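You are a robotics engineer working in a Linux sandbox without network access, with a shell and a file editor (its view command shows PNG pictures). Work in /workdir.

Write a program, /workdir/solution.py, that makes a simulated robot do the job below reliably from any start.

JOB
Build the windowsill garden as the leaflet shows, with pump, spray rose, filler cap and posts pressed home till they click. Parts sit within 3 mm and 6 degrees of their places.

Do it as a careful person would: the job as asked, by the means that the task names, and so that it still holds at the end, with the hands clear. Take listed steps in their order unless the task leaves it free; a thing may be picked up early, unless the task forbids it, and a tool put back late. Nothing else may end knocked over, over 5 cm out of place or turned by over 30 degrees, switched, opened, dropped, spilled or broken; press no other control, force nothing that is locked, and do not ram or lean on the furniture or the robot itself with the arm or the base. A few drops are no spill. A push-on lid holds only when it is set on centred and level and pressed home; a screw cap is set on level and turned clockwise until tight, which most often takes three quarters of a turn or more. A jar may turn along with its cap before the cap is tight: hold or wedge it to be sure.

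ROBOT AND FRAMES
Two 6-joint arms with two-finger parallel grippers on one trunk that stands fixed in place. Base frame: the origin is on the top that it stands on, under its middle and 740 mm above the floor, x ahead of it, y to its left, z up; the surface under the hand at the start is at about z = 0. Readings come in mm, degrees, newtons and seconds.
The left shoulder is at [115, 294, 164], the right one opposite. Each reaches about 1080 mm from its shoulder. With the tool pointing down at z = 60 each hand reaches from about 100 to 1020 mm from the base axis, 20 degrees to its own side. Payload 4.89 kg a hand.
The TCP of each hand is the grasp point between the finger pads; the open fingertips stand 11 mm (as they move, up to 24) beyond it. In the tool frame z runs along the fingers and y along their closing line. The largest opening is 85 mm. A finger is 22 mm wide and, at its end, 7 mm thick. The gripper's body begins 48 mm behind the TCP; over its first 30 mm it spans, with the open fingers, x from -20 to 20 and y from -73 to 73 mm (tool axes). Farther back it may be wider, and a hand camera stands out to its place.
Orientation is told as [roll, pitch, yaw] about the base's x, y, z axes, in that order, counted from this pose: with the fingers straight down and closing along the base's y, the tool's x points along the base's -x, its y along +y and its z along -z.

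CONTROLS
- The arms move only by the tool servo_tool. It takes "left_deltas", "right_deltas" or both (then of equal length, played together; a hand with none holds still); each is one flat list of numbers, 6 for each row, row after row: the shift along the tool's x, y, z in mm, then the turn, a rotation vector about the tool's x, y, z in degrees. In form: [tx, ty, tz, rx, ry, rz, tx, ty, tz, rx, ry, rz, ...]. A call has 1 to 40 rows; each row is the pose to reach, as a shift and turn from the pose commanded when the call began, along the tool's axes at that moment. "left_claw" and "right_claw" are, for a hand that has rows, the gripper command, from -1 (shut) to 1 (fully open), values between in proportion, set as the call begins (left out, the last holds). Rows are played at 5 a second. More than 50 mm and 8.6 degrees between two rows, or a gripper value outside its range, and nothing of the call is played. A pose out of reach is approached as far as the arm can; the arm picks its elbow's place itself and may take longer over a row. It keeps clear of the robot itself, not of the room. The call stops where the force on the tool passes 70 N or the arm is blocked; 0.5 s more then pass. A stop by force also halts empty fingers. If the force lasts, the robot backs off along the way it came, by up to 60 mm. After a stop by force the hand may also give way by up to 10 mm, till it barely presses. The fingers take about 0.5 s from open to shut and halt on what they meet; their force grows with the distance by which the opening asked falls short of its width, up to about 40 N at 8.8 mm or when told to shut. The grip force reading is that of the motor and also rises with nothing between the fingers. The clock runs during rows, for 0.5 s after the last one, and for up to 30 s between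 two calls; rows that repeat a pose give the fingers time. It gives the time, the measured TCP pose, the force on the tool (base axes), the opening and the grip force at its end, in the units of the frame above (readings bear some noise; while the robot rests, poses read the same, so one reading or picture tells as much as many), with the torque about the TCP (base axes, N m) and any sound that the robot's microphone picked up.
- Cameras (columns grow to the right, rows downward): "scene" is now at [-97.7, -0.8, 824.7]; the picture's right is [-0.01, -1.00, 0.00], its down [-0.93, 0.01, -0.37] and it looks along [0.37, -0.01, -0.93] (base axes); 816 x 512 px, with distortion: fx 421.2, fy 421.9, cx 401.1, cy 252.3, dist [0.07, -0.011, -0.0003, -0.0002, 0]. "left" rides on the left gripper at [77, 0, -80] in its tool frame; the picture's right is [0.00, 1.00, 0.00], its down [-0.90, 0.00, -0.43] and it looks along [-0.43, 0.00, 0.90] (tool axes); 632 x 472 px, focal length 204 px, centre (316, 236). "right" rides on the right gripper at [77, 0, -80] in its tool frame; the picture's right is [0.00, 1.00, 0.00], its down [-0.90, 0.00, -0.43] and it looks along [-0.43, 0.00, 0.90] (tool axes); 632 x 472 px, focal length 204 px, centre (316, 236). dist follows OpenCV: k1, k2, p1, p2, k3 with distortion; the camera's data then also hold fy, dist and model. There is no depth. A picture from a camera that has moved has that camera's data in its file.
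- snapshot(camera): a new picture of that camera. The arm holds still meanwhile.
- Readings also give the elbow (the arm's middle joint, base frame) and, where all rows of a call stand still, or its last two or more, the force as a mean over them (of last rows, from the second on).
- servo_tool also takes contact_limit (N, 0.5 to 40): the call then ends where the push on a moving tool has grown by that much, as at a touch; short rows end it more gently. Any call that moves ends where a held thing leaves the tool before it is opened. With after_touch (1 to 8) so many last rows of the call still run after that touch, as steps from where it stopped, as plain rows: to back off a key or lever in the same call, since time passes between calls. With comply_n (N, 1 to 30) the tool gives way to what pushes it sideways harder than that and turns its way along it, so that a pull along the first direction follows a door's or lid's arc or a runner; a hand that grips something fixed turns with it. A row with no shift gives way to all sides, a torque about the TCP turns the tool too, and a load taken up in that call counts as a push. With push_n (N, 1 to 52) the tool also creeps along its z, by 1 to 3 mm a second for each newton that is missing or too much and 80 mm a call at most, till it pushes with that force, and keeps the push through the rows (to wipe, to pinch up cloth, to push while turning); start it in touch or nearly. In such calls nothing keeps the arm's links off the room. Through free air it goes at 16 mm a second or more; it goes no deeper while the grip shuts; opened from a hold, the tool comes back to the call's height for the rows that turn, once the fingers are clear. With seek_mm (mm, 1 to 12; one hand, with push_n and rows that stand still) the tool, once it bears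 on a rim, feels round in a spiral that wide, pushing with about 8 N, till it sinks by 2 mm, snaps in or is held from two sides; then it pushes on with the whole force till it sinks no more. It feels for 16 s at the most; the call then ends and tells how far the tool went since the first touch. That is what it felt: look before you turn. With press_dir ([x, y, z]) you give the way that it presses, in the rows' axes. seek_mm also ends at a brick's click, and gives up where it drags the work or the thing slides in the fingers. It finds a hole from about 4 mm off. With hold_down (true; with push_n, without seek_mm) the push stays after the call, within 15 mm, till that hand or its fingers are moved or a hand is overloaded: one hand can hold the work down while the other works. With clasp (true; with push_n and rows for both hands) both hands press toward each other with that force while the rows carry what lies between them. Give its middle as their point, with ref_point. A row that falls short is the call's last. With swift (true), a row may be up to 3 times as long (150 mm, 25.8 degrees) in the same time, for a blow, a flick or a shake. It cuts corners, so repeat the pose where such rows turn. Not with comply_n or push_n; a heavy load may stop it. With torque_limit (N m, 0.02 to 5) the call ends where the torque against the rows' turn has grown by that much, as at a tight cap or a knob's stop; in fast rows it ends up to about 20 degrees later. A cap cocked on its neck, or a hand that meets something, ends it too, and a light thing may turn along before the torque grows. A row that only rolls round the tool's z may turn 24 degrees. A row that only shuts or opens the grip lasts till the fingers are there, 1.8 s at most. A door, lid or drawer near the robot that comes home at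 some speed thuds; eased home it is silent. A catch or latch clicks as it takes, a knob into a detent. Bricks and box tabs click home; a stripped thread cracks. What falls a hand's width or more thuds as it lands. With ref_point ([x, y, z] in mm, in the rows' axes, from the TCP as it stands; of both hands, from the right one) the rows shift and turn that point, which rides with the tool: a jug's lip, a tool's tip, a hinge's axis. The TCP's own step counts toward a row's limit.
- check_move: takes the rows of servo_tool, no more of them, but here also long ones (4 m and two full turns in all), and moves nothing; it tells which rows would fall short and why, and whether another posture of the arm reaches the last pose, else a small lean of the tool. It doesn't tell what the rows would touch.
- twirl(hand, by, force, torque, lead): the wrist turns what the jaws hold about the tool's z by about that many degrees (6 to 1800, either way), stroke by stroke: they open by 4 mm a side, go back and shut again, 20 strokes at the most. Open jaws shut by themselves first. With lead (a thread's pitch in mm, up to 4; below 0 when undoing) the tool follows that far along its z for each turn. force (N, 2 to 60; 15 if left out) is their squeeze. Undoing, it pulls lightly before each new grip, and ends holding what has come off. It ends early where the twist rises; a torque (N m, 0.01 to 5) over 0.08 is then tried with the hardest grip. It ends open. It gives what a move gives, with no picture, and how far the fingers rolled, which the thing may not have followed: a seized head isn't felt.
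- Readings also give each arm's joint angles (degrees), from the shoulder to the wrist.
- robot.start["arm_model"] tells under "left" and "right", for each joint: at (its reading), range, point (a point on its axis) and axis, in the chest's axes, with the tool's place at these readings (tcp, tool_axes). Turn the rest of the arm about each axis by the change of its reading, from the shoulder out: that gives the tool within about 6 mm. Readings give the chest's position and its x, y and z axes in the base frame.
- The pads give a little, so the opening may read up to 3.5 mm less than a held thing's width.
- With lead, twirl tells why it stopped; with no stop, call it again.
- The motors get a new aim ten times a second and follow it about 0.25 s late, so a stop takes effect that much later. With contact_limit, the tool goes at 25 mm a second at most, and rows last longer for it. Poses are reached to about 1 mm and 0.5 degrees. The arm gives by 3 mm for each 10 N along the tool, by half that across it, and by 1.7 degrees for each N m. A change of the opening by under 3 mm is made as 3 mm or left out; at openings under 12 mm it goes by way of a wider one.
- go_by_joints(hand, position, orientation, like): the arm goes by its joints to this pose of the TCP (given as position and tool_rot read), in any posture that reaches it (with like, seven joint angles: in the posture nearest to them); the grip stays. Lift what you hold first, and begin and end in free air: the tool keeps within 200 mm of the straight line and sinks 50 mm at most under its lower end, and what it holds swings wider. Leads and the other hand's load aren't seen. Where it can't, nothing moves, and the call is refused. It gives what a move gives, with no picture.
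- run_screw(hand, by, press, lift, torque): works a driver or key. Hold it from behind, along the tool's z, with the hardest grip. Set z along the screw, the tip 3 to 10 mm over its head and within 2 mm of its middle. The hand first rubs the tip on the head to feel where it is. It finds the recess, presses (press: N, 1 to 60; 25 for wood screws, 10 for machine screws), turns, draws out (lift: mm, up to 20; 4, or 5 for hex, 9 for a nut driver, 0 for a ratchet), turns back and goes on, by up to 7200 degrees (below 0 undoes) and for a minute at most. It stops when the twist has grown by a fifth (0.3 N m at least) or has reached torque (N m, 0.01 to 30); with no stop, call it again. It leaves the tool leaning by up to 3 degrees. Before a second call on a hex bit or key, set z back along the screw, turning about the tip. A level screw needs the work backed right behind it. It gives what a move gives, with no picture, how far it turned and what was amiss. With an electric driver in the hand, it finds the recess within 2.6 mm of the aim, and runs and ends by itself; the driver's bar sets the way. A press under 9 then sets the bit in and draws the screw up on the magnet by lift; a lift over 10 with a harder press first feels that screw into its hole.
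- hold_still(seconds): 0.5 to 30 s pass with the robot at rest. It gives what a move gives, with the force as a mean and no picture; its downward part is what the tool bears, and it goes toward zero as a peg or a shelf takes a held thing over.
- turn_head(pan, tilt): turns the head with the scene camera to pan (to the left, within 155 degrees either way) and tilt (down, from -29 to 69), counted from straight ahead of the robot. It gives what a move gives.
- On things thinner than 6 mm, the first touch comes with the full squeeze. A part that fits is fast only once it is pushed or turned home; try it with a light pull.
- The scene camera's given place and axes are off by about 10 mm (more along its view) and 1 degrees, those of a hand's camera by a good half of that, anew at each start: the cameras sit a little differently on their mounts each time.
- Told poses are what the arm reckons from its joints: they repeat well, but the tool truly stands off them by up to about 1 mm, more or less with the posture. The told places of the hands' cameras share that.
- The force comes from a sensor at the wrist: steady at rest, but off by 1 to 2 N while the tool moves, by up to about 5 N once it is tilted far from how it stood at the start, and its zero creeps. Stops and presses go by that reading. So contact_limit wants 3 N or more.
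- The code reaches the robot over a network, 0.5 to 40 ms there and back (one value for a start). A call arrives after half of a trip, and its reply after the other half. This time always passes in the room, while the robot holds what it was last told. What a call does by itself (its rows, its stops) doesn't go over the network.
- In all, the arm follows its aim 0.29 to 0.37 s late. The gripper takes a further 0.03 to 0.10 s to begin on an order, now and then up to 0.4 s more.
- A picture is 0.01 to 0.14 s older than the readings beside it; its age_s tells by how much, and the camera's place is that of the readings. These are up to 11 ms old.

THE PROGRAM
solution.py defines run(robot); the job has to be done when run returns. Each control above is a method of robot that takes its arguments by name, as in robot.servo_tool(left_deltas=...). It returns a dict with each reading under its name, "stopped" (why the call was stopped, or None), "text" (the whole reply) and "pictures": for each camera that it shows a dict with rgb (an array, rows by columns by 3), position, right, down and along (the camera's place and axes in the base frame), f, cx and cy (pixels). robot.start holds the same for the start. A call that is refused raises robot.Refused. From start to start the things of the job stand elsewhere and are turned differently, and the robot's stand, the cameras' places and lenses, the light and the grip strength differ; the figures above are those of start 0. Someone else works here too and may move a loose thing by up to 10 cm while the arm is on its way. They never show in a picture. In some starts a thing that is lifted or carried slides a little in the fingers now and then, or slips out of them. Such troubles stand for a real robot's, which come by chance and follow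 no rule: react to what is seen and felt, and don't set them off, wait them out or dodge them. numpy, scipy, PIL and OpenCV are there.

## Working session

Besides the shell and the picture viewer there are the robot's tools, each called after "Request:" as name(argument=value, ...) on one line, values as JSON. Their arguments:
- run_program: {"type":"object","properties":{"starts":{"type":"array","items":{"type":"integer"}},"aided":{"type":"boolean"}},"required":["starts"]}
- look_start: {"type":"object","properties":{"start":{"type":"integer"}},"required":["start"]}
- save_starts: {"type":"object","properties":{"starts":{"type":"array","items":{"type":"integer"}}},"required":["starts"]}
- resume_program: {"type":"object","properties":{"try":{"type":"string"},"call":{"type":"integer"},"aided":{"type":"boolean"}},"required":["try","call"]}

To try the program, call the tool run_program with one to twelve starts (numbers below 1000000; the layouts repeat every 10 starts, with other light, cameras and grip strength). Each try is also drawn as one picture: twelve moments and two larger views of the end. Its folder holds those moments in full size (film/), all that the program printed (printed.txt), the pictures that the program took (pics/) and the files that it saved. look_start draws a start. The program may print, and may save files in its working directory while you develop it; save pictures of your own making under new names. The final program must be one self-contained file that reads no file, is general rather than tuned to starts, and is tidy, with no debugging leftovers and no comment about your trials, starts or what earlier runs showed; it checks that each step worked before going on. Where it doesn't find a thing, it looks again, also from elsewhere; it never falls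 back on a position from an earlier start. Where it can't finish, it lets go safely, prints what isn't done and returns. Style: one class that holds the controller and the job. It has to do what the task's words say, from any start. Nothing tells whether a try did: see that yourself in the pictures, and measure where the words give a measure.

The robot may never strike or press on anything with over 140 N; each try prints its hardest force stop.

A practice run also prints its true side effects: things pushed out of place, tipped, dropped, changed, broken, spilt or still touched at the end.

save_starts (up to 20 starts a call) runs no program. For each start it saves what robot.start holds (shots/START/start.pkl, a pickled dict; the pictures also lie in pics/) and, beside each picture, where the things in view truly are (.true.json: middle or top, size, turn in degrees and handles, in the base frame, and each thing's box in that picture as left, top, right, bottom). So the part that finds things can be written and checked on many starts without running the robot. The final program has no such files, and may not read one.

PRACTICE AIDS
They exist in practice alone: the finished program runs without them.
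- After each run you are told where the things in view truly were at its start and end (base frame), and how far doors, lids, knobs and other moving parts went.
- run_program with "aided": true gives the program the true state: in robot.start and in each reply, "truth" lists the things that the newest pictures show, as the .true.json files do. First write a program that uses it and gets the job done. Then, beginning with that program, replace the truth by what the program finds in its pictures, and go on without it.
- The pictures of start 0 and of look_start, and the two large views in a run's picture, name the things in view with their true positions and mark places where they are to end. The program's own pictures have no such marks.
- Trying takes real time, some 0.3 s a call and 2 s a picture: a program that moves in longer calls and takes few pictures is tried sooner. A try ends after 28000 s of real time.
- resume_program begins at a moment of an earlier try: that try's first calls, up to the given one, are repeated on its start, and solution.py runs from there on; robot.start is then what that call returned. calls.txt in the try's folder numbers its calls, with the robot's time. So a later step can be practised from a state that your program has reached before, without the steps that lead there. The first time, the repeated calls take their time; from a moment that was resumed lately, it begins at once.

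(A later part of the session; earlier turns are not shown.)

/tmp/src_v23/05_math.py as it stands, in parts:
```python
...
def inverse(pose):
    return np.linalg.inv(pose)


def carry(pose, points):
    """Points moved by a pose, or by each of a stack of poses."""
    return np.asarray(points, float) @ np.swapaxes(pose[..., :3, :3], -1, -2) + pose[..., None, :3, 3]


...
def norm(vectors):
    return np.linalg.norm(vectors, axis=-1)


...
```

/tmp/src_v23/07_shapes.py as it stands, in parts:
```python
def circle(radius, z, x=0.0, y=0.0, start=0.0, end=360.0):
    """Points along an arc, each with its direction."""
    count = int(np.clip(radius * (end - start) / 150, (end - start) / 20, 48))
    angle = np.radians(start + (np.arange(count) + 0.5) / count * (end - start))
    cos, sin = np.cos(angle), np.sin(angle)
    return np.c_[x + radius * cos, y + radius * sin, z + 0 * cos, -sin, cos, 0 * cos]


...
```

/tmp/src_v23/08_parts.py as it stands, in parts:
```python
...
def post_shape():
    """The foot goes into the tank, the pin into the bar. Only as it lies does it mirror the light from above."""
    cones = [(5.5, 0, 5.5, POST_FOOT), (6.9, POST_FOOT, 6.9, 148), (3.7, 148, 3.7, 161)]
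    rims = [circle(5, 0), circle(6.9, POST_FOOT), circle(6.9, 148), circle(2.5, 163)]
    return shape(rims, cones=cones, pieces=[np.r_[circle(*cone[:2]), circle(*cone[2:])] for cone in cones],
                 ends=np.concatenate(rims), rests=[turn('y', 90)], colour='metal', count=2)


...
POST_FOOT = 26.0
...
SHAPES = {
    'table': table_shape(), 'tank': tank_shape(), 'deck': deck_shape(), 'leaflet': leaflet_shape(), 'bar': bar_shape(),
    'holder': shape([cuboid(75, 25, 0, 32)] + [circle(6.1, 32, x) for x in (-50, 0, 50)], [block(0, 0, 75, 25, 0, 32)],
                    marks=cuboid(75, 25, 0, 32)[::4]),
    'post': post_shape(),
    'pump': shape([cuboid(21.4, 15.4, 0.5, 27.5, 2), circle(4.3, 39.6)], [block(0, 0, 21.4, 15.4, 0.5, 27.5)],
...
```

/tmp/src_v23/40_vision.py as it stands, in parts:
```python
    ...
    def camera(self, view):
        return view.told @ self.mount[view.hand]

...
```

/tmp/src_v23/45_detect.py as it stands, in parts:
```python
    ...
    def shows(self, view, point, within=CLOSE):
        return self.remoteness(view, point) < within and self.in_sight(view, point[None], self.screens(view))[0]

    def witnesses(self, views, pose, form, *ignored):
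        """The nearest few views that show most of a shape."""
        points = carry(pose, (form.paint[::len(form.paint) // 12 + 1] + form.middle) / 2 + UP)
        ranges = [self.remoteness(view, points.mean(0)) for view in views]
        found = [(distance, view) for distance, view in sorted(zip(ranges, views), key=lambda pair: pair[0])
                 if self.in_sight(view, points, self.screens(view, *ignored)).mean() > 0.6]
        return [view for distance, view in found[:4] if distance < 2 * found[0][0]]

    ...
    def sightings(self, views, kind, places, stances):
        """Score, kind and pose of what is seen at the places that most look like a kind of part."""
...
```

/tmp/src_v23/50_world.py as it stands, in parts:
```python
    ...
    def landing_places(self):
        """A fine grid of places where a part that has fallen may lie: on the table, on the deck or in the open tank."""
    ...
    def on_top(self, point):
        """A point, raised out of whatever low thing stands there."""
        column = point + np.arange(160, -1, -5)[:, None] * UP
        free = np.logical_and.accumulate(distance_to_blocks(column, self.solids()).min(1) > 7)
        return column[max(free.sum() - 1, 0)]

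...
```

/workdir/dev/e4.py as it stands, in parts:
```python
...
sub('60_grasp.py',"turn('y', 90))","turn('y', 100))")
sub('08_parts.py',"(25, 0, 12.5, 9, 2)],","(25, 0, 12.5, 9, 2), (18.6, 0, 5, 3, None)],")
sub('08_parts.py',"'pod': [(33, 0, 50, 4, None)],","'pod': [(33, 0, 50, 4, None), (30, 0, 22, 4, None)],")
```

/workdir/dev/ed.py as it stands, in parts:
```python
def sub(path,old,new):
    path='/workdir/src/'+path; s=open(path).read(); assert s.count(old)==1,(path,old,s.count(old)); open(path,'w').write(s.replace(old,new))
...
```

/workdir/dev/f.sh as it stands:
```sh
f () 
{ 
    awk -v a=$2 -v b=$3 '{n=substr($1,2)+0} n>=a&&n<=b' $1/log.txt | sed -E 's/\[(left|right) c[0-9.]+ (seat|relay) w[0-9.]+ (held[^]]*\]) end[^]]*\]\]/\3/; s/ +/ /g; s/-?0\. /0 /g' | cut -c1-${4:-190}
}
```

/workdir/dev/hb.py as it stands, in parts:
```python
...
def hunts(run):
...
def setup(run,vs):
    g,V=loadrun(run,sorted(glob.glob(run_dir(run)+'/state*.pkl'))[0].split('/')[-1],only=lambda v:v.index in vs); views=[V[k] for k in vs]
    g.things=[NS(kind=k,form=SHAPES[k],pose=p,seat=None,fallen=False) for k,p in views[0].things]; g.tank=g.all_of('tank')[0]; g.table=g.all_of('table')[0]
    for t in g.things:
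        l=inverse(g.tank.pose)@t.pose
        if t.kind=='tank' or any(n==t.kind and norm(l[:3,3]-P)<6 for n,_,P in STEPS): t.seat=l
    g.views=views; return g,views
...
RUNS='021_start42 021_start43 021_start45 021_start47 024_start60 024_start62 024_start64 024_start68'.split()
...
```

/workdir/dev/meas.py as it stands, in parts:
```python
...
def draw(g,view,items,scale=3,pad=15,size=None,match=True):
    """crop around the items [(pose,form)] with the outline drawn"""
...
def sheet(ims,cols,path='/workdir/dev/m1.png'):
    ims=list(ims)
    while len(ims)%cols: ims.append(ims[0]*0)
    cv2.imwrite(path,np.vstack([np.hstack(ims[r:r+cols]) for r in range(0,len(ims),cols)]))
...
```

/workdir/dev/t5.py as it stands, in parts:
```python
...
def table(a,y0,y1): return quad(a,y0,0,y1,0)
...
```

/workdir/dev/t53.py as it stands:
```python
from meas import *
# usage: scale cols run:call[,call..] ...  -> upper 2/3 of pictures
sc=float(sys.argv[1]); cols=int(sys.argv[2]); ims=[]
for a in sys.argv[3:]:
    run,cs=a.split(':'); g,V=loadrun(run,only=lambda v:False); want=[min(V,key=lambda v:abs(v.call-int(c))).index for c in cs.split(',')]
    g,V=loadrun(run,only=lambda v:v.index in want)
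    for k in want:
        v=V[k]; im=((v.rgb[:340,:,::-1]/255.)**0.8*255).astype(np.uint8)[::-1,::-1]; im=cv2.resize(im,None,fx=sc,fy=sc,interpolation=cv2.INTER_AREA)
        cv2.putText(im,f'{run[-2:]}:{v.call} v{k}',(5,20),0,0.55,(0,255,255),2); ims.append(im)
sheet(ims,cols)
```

View /workdir/dev/m1.png

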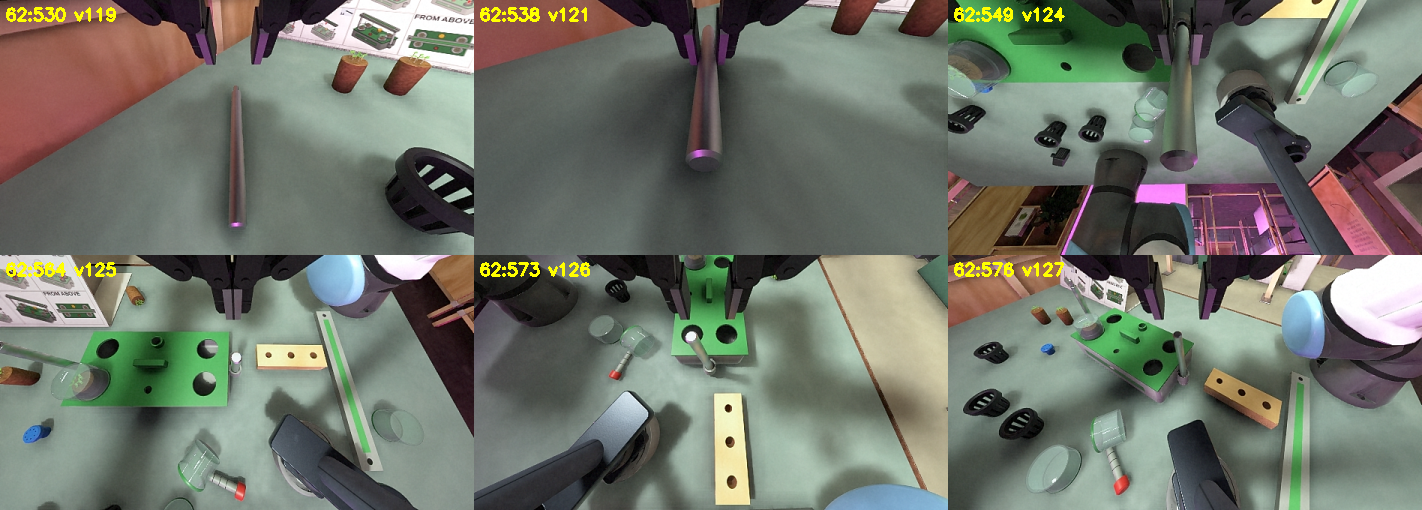

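```bash
cd /workdir/dev && export OMP_NUM_THREADS=1 && sed -n '/def outline/,/def uncovered/p' ../src/40_vision.py | head -40; sed -n 11,27p meas.py; cat > e5.py <<'E'
from ed import *
sub('08_parts.py',"""    cones = [(5.5, 0, 5.5, POST_FOOT), (6.9, POST_FOOT, 6.9, 148), (3.7, 148, 3.7, 161)]
    rims = [circle(5, 0), circle(6.9, POST_FOOT), circle(6.9, 148), circle(2.5, 163)]
""","""    cones = [(6.9, 0, 6.9, 148), (3.7, 148, 3.7, 161)]
    rims = [circle(6.3, 0), circle(6.9, 148), circle(2.5, 163)]
""")
E
python3 e5.py; ./build.sh; python3 - <<'E'
from hb import *
for run in RUNS+['024_start63']:
    for kind,vs,fall in hunts(run):
        if kind in('post','bar','deck') : print(run,kind,vs[:1],len(vs),fall)
E
```

```text
    def outline(form, eye):
        """The edges of a shape that can be seen from a point, both in the shape's own frame."""
        edges = [form.edges]
        for low_radius, bottom, high_radius, top in form.cones:
            slope = (high_radius - low_radius) / (top - bottom)
            cosine = (low_radius + slope * (eye[2] - bottom)) / max(norm(eye[:2]), 1e-6)
            if abs(cosine) < 0.9:
                for angle in np.arctan2(eye[1], eye[0]) + np.arccos(cosine) * np.array([-1, 1]):
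                    out = np.array([np.cos(angle), np.sin(angle), 0])
                    edges.append(line(low_radius * out + bottom * UP, high_radius * out + top * UP))
        edges = np.concatenate(edges)
        if form.hollow:
            return edges
        rays = eye - edges[:, :3]
        steps = np.r_[np.arange(2.0, 30, 2.0), np.arange(30.0, 150, 3.0)][:, None]
        depth = distance_to_blocks(edges[:, None, :3] + steps * (rays / norm(rays)[:, None])[:, None], form.blocks)
        return edges[depth.min(axis=(1, 2)) > -0.4]

    def in_sight(self, view, points, blocks):
        """Whether points lie in the picture with none of the blocks before them."""
        seen = self.uncovered(view, self.project(view, points))
        if len(blocks) and seen.any():
            eye = self.camera(view)[:3, 3]
            rays = points[seen][:, None] + np.linspace(0.02, 0.9, 28)[:, None] * (eye - points[seen])[:, None]
            near = distance_to_blocks(rays[::6], blocks).min(axis=(0, 1)) < 40
            if near.any():
                seen[seen] = distance_to_blocks(rays, blocks[near]).min(axis=(1, 2)) > 0.0
        return seen

    def cross_edges(self, view, pose, form, offsets, blocks):
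        """The visible edges of a shape, their pixel places and normals, and the picture's slopes across them."""
        edges = self.outline(form, carry(inverse(pose), [self.camera(view)[:3, 3]])[0])
        edges = edges[self.in_sight(view, carry(pose, edges[:, :3]), blocks)]
        pixels = self.project(view, carry(pose, edges[:, :3]))
        along = self.project(view, carry(pose, edges[:, :3] + edges[:, 3:])) - pixels
        along /= np.maximum(norm(along), 1e-6)[:, None]
        across = along[:, ::-1] * [-1, 1]
        places = (pixels[:, None, None] + across[:, None, None] * offsets[:, None, None]
                  + along[:, None, None] * np.array([-1.2, 0, 1.2])[:, None])
        profile = self.sample(self.contrast(view), places).mean(2)
def draw(g,view,items,scale=3,pad=15,size=None,match=True):
    """crop around the items [(pose,form)] with the outline drawn"""
    ms=[g.match_edges(view,p,f,1.5) for p,f in items]; uv=np.concatenate([g.project(view,carry(p,m.edges[:,:3])) for (p,f),m in zip(items,ms)])
    if len(uv)==0: uv=np.array([[316.,236]])
    lo=np.maximum(uv.min(0)-pad,0).astype(int); hi=np.minimum(uv.max(0)+pad,[632,472]).astype(int)
    if size: scale=min(size[0]/(hi-lo)[0],size[1]/(hi-lo)[1])
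    im=cv2.resize(view.rgb[lo[1]:hi[1],lo[0]:hi[0],::-1],None,fx=scale,fy=scale,interpolation=cv2.INTER_CUBIC); im=((im/255.)**0.75*255).astype(np.uint8)
    w=np.concatenate([m.weight*np.exp(-0.5*m.offset**2) for m in ms])
    for a,b in zip(uv,w): cv2.circle(im,tuple((((a-lo+0.5)*scale-0.5)*8).astype(int)),10,(255,0,0) if b>0.5 else (0,0,255),-1,cv2.LINE_AA,3)
    im=im[::-1,::-1]
    if size:
        o=np.zeros((size[1],size[0],3),np.uint8); o[:im.shape[0],:im.shape[1]]=im[:size[1],:size[0]]; im=o
    return np.ascontiguousarray(im)
def sheet(ims,cols,path='/workdir/dev/m1.png'):
    ims=list(ims)
    while len(ims)%cols: ims.append(ims[0]*0)
    cv2.imwrite(path,np.vstack([np.hstack(ims[r:r+cols]) for r in range(0,len(ims),cols)]))
1872 dev/garden.py
021_start42 post [434] 10 [544.8  71.2   0. ]
021_start42 post [450] 6 [544.8  71.2   0. ]
021_start45 deck [54] 3 [ 487.2 -120.4    0. ]
024_start60 post [99] 9 [144.2 -50.7   0. ]
024_start60 bar [125] 10 [-282.7 -332.9    0. ]
024_start60 bar [135] 10 [-282.7 -332.9    0. ]
024_start60 bar [145] 10 [-282.7 -332.9    0. ]
024_start62 post [96] 4 [427.5 167.6   0. ]
024_start62 post [109] 4 [485.6 467.8   0. ]
024_start62 post [127] 6 [183.9 -38.3  24.6]
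024_start62 post [134] 18 [250.1 132.7 127.6]
024_start62 post [152] 18 [250.1 132.7 127.6]
024_start62 bar [173] 2 [ -12.8 -174.9    0. ]
024_start62 bar [239] 2 [384.7 629.7   0. ]
024_start64 post [137] 2 [ 191.6 -123.9    0. ]
024_start64 post [148] 18 [183.4 -48.3   0. ]
024_start64 post [166] 18 [183.4 -48.3   0. ]
024_start64 post [184] 7 [183.4 -48.3   0. ]
024_start64 bar [196] 2 [  91.6 -297.9    1.2]
024_start64 bar [202] 10 [  89.  -284.7    0.3]
024_start64 bar [212] 10 [  89.  -284.7    0.3]
024_start68 post [105] 18 [308.9 -53.6   0. ]
024_start68 post [129] 18 [308.9 -53.6   0. ]
024_start68 post [147] 18 [308.9 -53.6   0. ]
024_start68 post [165] 18 [308.9 -53.6   0. ]
024_start68 bar [187] 10 [ 295.4 -116.8    0. ]
024_start68 bar [197] 10 [ 295.4 -116.8    0. ]
024_start68 bar [207] 10 [ 295.4 -116.8    0. ]
024_start63 post [89] 2 [ 313.8 -110.7    0. ]
024_start63 post [100] 18 [ 356.9 -130.7    0. ]
024_start63 post [118] 5 [ 356.9 -130.7    0. ]
024_start63 bar [133] 2 [194.3 139.4   0. ]
```

```bash
cd /workdir/dev && export OMP_NUM_THREADS=1 && python3 -c "
import cv2; print(cv2.__version__, hasattr(cv2,'createLineSegmentDetector'))" && cat > t54.py <<'E'
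from hb import *
ims=[]
for run,v0 in (('021_start42',247),('021_start42',341),('024_start60',85),('024_start64',118),('024_start64',123),('024_start68',90),('021_start42',261)):
    kind,vs,fall=[h for h in hunts(run) if h[1][:1]==[v0]][0]; g,views=setup(run,vs[:4]); f=SHAPES['dome']
    T=[np.array(t['centre']) for v in views for t in v.truth if 'dome' in t['name']]
    for s,k,q in g.sightings(views,'dome',g.landing_places(),f.stances[:2]):
        m=carry(q,[f.middle])[0]; n=sum(g.shows(v,g.on_top(m)) for v in views); tr=any(norm((m-c)[:2])<15 for c in T)
        if s>0.52 and (not tr or s<0.6):
            W=g.witnesses(views,q,f); im=draw(g,W[0],[(q,f)],size=(220,200)); cv2.putText(im,f"{run[-2:]} {s:.2f} n{n} w{len(W)} {'T'*tr}",(3,15),0,0.5,(0,255,255),2); ims.append(im)
sheet(ims,6)
E
python3 t54.py
```

```text
4.12.0 TrueTraceback (most recent call last):
  File "/workdir/dev/t54.py", line 9, in <module>
    W=g.witnesses(views,q,f); im=draw(g,W[0],[(q,f)],size=(220,200)); cv2.putText(im,f"{run[-2:]} {s:.2f} n{n} w{len(W)} {'T'*tr}",(3,15),0,0.5,(0,255,255),2); ims.append(im)
                                        ~^^^
IndexError: list index out of range
```

View /workdir/dev/m1.png

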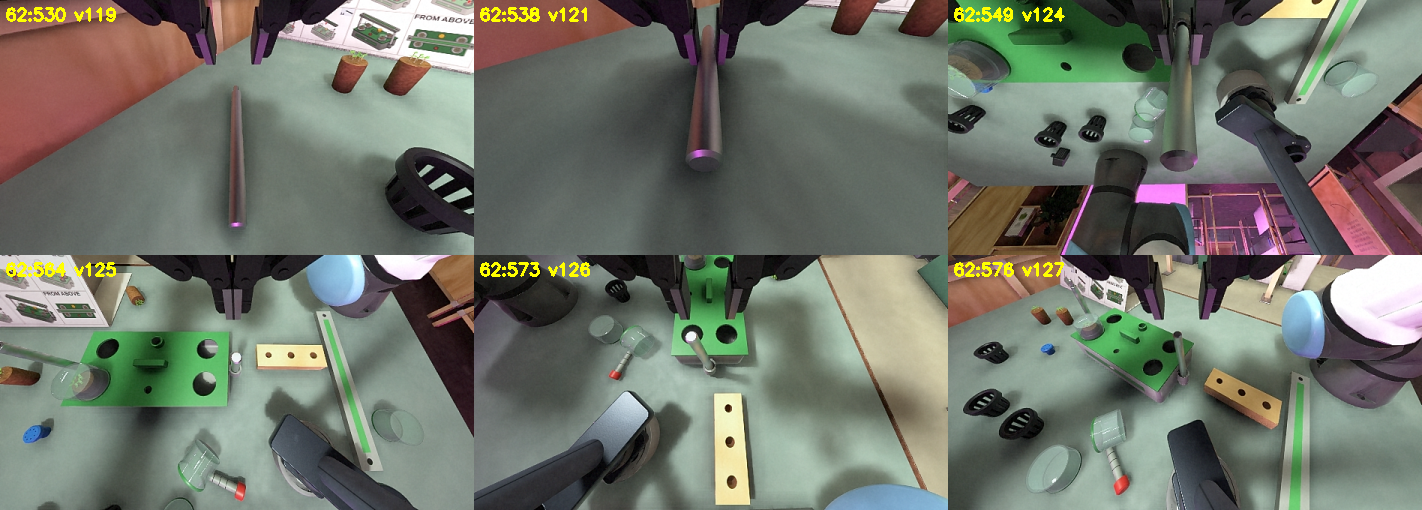

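```bash
cd /workdir/dev && export OMP_NUM_THREADS=1 && sed -i 's/W=g.witnesses(views,q,f); im=.*/W=g.witnesses(views,q,f); print(run[-2:],v0,round(s,2),"shows",n,"wit",len(W),tr,carry(inverse(g.tank.pose),[m])[0].round(),round(tilt_of(q)),distance_to_blocks(carry(q,f.skin),g.solids()).min().round(1))/; s/^sheet.*//' t54.py && python3 t54.py
```

```text
42 247 0.55 shows 0 wit 1 False [-266.  320.   27.] 90 -9.3
42 247 0.53 shows 0 wit 0 False [-320.  321.   27.] 90 -8.7
42 247 0.65 shows 0 wit 0 False [-377.  323.   27.] 90 -8.7
42 247 0.64 shows 0 wit 0 False [-377.  323.   27.] 90 -9.2
42 341 0.54 shows 1 wit 1 False [456. -86.  27.] 90 -1.8
42 341 0.55 shows 1 wit 1 False [106.   5. 101.] 90 -4.7
42 341 0.53 shows 0 wit 1 False [329. -86.  27.] 90 -15.9
42 341 0.62 shows 0 wit 2 False [ 515. -121.   27.] 90 48.6
60 85 0.74 shows 0 wit 1 False [-416.  190.   28.] 90 -5.6
60 85 0.6 shows 0 wit 1 False [  65. -131.   28.] 90 -6.8
60 85 0.54 shows 0 wit 0 False [  92. -101.   28.] 90 -1.4
64 118 0.65 shows 0 wit 1 False [ 229. -224.   28.] 90 3.4
64 123 0.55 shows 0 wit 0 False [319. -50.  28.] 90 0.2
64 123 0.65 shows 0 wit 1 False [298. -75.  28.] 90 13.4
68 90 0.59 shows 0 wit 2 False [-444.  -19.   21.] 0 0.3
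42 261 0.54 shows 3 wit 3 True [479. -98.  21.] 0 19.2
```

```bash
cd /workdir/dev && export OMP_NUM_THREADS=1 && python3 - <<'E'
from hb import *
g,views=setup('024_start64',[148,149]); v=views[1]; C=g.camera(v); ray=C[:3,:3]@np.r_[(np.array([455,260])-v.centre)/v.focal,1]; p=C[:3,3]+ray*(9-C[2,3])/ray[2]; print(p,carry(inverse(g.table.pose),[p]))
E
python3 t53.py 1 2 024_start64:639,636; sed -n 1,45p ../src/40_vision.py
```

```text
[ 558.29586974 -209.69762203    9.        ] [[ 56.08228865 508.16859369   9.        ]]
    # ------------------------------------------------------------------ pictures and model fitting

    def make_view(self, hand, picture):
        axes = np.stack([picture[name] for name in ('right', 'down', 'along')], 1)
        told = shift(*picture['position'])
        told[:3, :3] = Rotation.from_matrix(axes).as_matrix()
        return SimpleNamespace(hand=hand, told=told, tool=self.tool(hand), opening=self.opening(hand),
                               joints={name: self.joints(name) for name in HANDS},
                               focal=np.array([picture['f'], picture.get('fy', picture['f'])]),
                               centre=np.array([picture['cx'], picture['cy']]) - 0.5,
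                               lens=np.array(picture.get('dist', np.zeros(5)), float),
                               rgb=np.array(picture['rgb']), maps={})

    def snap(self, hand):
        self.rest(hand)
        self.views.append(self.make_view(hand, self.robot.snapshot(camera=hand)['pictures'][hand]))
        return self.views[-1]

    def camera(self, view):
        return view.told @ self.mount[view.hand]

    def project(self, view, points, camera=None):
        """Pixel places of points; far outside the picture for those behind the camera."""
        camera = self.camera(view) if camera is None else camera
        local = (points - camera[:3, 3]) @ camera[:3, :3]
        flat = np.where(local[..., 2:] > 5, local[..., :2] / np.maximum(local[..., 2:], 5), 9.0)
        if view.lens.any():
            squared = np.minimum((flat ** 2).sum(-1, keepdims=True), 4.0)
            flat = flat * (1 + view.lens[0] * squared + view.lens[1] * squared ** 2)
        return flat * view.focal + view.centre

    @staticmethod
    def sample(image, pixels):
        """An image's values at pixel places of any array shape."""
        flat = np.reshape(pixels, (-1, 2)).astype(np.float32)
        padded = np.resize(flat, (len(flat) // 1024 + 1, 1024, 2))
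        values = cv2.remap(image, padded, None, cv2.INTER_LINEAR, borderMode=cv2.BORDER_REPLICATE)
        return values.reshape((-1,) + image.shape[2:])[:len(flat)].reshape(pixels.shape[:-1] + image.shape[2:])

    @staticmethod
    def contrast(view):
        """The picture as brightness and two stressed colour differences, smoothed."""
        if 'contrast' not in view.maps:
            mix = np.array([[0.33, 0.34, 0.33], [0.7, -0.7, 0.0], [0.3, 0.3, -0.6]], np.float32)
            view.maps['contrast'] = cv2.GaussianBlur(view.rgb.astype(np.float32) @ mix.T, (0, 0), 0.6)
```

View /workdir/dev/m1.png

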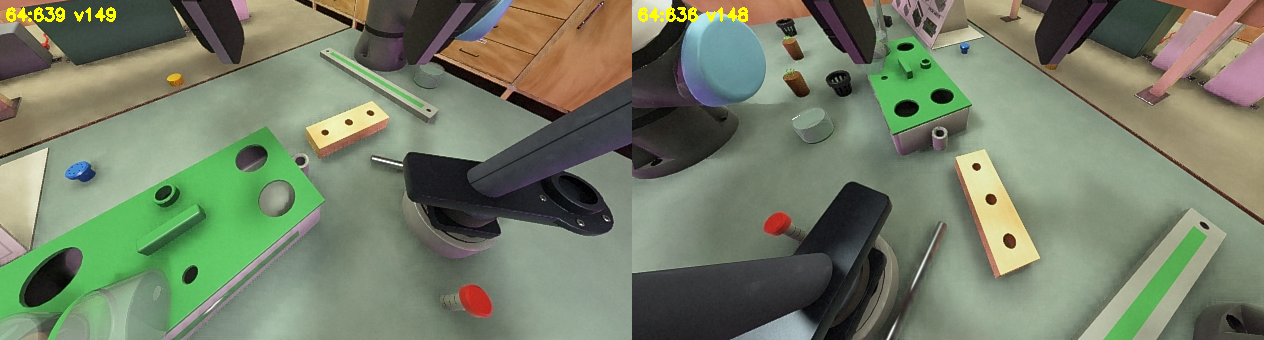

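```bash
cd /workdir/runs; . ../dev/f.sh; f 023_start52 78 130 150 | grep  "fit \|lower\|check_grip\|note_grip" | head -30; cd ../dev; cat t30.py; python3 t30.py 023_start52 pump 23 24 25 27 28 29 30
```

```text
[84 t241] fit pump (v23) moved [2.04 0.04 0 ] [0 0 3.03] sup 0.7
[88 t248] fit pump (v23 v24) moved [-0.17 0.01 0 ] [0 0 0.11] sup 0.69
[88 t248] fit pump (v24) moved [-0.06 0.12 0 ] [ 0 0 -0.02] sup 0.65
[92 t251] fit pump (v25) moved [ 0.31 -0.06 0 ] [0 0 -0.05] sup 0.55
[92 t251] note_grip <pump [236.1 472.3 15.6]> held[ 15. -0.1 -6.4 90.7 -90.8 -52.4] v25 -> None
[97 t261] check_grip v26 [0.79 0.79]
[100 t270] lower left [ 344.39 492.54 28.46 118.56 -103.29 31.77] 8 -> 0.34
[108 t287] fit pump (v27) moved [-0.05 0.73 0 ] [0 0 -0.04] sup 0.7
[112 t294] fit pump (v27 v28) moved [0.01 0.08 0 ] [0 0 0.28] sup 0.61
[112 t294] fit pump (v28) moved [0.34 1.61 0 ] [ 0 0 -0.74] sup 0.54
[116 t297] fit pump (v29) moved [ 0.81 -0.15 0 ] [0 0 0.01] sup 0.48
[116 t297] note_grip <pump [342.7 503.8 15.6]> held[ 13.2 -0.1 -27. 37.5 -37.5 -84.2] v29 -> None
[121 t308] check_grip v30 [0.64 0.64]
[124 t316] lower left [ 412.44 482.11 27.4 -0.01 -132. 0.01] 8 -> 10.40
from meas import *
# usage: run kind view-indices -> crops round the believed (next view's) pose of the kind nearest the hand
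run,kind=sys.argv[1:3]; idx=list(map(int,sys.argv[3:]))
g,V=loadrun(run,'state0.pkl',only=lambda v:v.index in idx); ims=[]
for k in idx:
    v=V[k]; w=V[min(k+1,len(V)-1)]; g.mount=v.mount
    p=min([p for n,p in w.things+v.things if n==kind],key=lambda p:norm(p[:2,3]-v.tool[:2,3]))
    im=draw(g,v,[(p,SHAPES[kind])],size=(330,330),pad=14); cv2.putText(im,str(k),(5,20),0,0.7,(0,255,255),2); ims.append(im)
    t=[t for t in v.truth or [] if kind in t['name'] and norm(np.array(t['centre'][:2])-p[:2,3])<60]
    print(k,carry(p,[SHAPES[kind].middle]).round(1),[(x['centre'],x['yaw'],x['tilt'],x['foot_top_z']) for x in t])
sheet(ims,min(4,len(ims)))
23 [[220.8 469.8  15.4]] [([228.0, 471.0, 16.0], 101.0, 90, [0.0, 32.0])]
24 [[222.7 469.8  15.4]] [([228.0, 471.0, 16.0], 101.0, 90, [0.0, 32.0])]
25 [[222.4 469.6  15.5]] [([228.0, 471.0, 16.0], 101.0, 90, [0.0, 32.0])]
27 [[345.3 488.5  15.4]] [([344.0, 494.0, 16.0], -172.0, 90, [0.0, 32.0])]
28 [[345.3 489.2  15.4]] [([344.0, 494.0, 16.0], -172.0, 90, [0.0, 32.0])]
29 [[345.3 489.3  15.4]] [([344.0, 494.0, 16.0], -172.0, 90, [0.0, 32.0])]
30 [[401.  482.   13.5]] [([402.0, 482.0, 94.0], 90.0, 180, [74.0, 114.0])]
```

View /workdir/dev/m1.png

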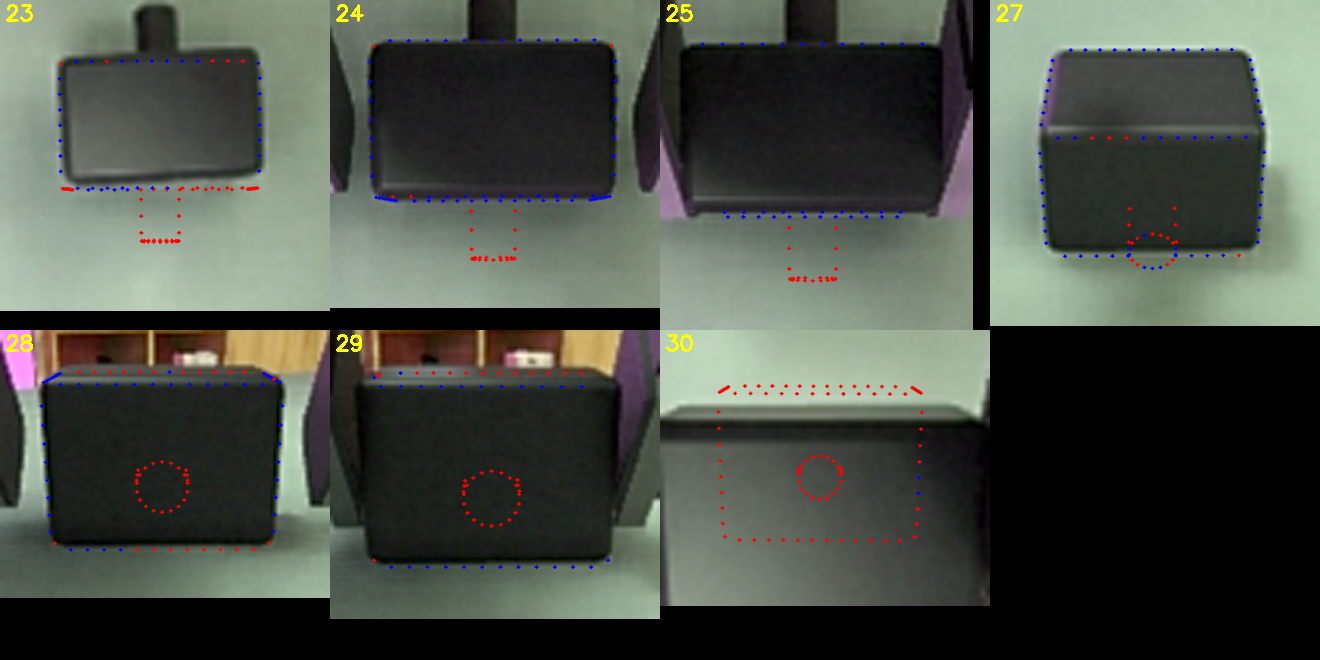

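```bash
cd /workdir/dev && export OMP_NUM_THREADS=1 && sed -n 1,99p ../src/05_math.py | grep -A1 "^def " | grep -v "^--"; sed -n 1,24p ../src/07_shapes.py; sed -n '/def uncovered/,/def outline/p' ../src/40_vision.py; grep -n "def support" -A5 ../src/40_vision.py
```

```text
def shift(x=0.0, y=0.0, z=0.0):
    pose = np.eye(4)
def turn(axis, degrees):
    """The turn about 'x', 'y' or 'z'; an array of angles gives a stack of poses."""
def twist(six):
    """The pose given by a shift and a rotation vector."""
def untwist(pose):
    return np.r_[pose[:3, 3], Rotation.from_matrix(pose[:3, :3]).as_rotvec(degrees=True)]
def flat_poses(x, y, yaw, z=0.0):
    """Upright poses; arrays give a stack of them."""
def inverse(pose):
    return np.linalg.inv(pose)
def carry(pose, points):
    """Points moved by a pose, or by each of a stack of poses."""
def heading(pose):
    return np.degrees(np.arctan2(pose[1, 0], pose[0, 0]))
def tilt_of(pose):
    return np.degrees(np.arccos(np.clip(pose[2, 2], -1, 1)))
def wrap(degrees):
    return (degrees + 180.0) % 360.0 - 180.0
def norm(vectors):
    return np.linalg.norm(vectors, axis=-1)
def balls(start, end, radius, count):
    """A row of balls (x, y, z, radius)."""
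def block(x, y, half_x, half_y, bottom, top, radius=0.0):
    """An upright box, grown sideways by radius: x, y, yaw, half sizes, radius, bottom, top."""
def drum(radius, bottom, top, x=0.0, y=0.0):
    return block(x, y, 0.0, 0.0, bottom, top, radius)
def distance_to_blocks(points, blocks):
    """The distance of each point to each block; below zero inside."""
def gap_between(centres_a, radii_a, centres_b, radii_b):
    """The least gap between two sets of balls, for each entry of a stack."""
def fingertip(opening):
    """How far the fingertips stand beyond the TCP."""


def circle(radius, z, x=0.0, y=0.0, start=0.0, end=360.0):
    """Points along an arc, each with its direction."""
    count = int(np.clip(radius * (end - start) / 150, (end - start) / 20, 48))
    angle = np.radians(start + (np.arange(count) + 0.5) / count * (end - start))
    cos, sin = np.cos(angle), np.sin(angle)
    return np.c_[x + radius * cos, y + radius * sin, z + 0 * cos, -sin, cos, 0 * cos]


def line(start, end):
    """Points along a straight edge, each with its direction."""
    start, span = np.array(start, float), np.subtract(end, start)
    count = int(np.clip(norm(span) / 3, 3, 30))
    along = (np.arange(count)[:, None] + 0.5) / count
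    return np.c_[start + along * span, np.tile(span / norm(span), (count, 1))]


def rectangle(half_x, half_y, z, corner=1.0, x=0.0, y=0.0):
    """The straight parts of a level rectangle."""
    a, b = half_x - corner, half_y - corner
    edges = [line([x - a, y + side * half_y, z], [x + a, y + side * half_y, z]) for side in (-1, 1)]
    edges += [line([x + side * half_x, y - b, z], [x + side * half_x, y + b, z]) for side in (-1, 1)]
    return np.concatenate(edges)
    def uncovered(self, view, pixels):
        return self.sample(self.unhidden(view), pixels) > 0

    @staticmethod
    def outline(form, eye):
262:    def support(matches):
263-        """The share of the matched edges that lie where they were looked for."""
264-        shares = np.concatenate([[]] + [match.weight * np.exp(-0.5 * match.offset ** 2) for match in matches])
265-        return shares.sum() / (len(shares) + 3)
266-
```

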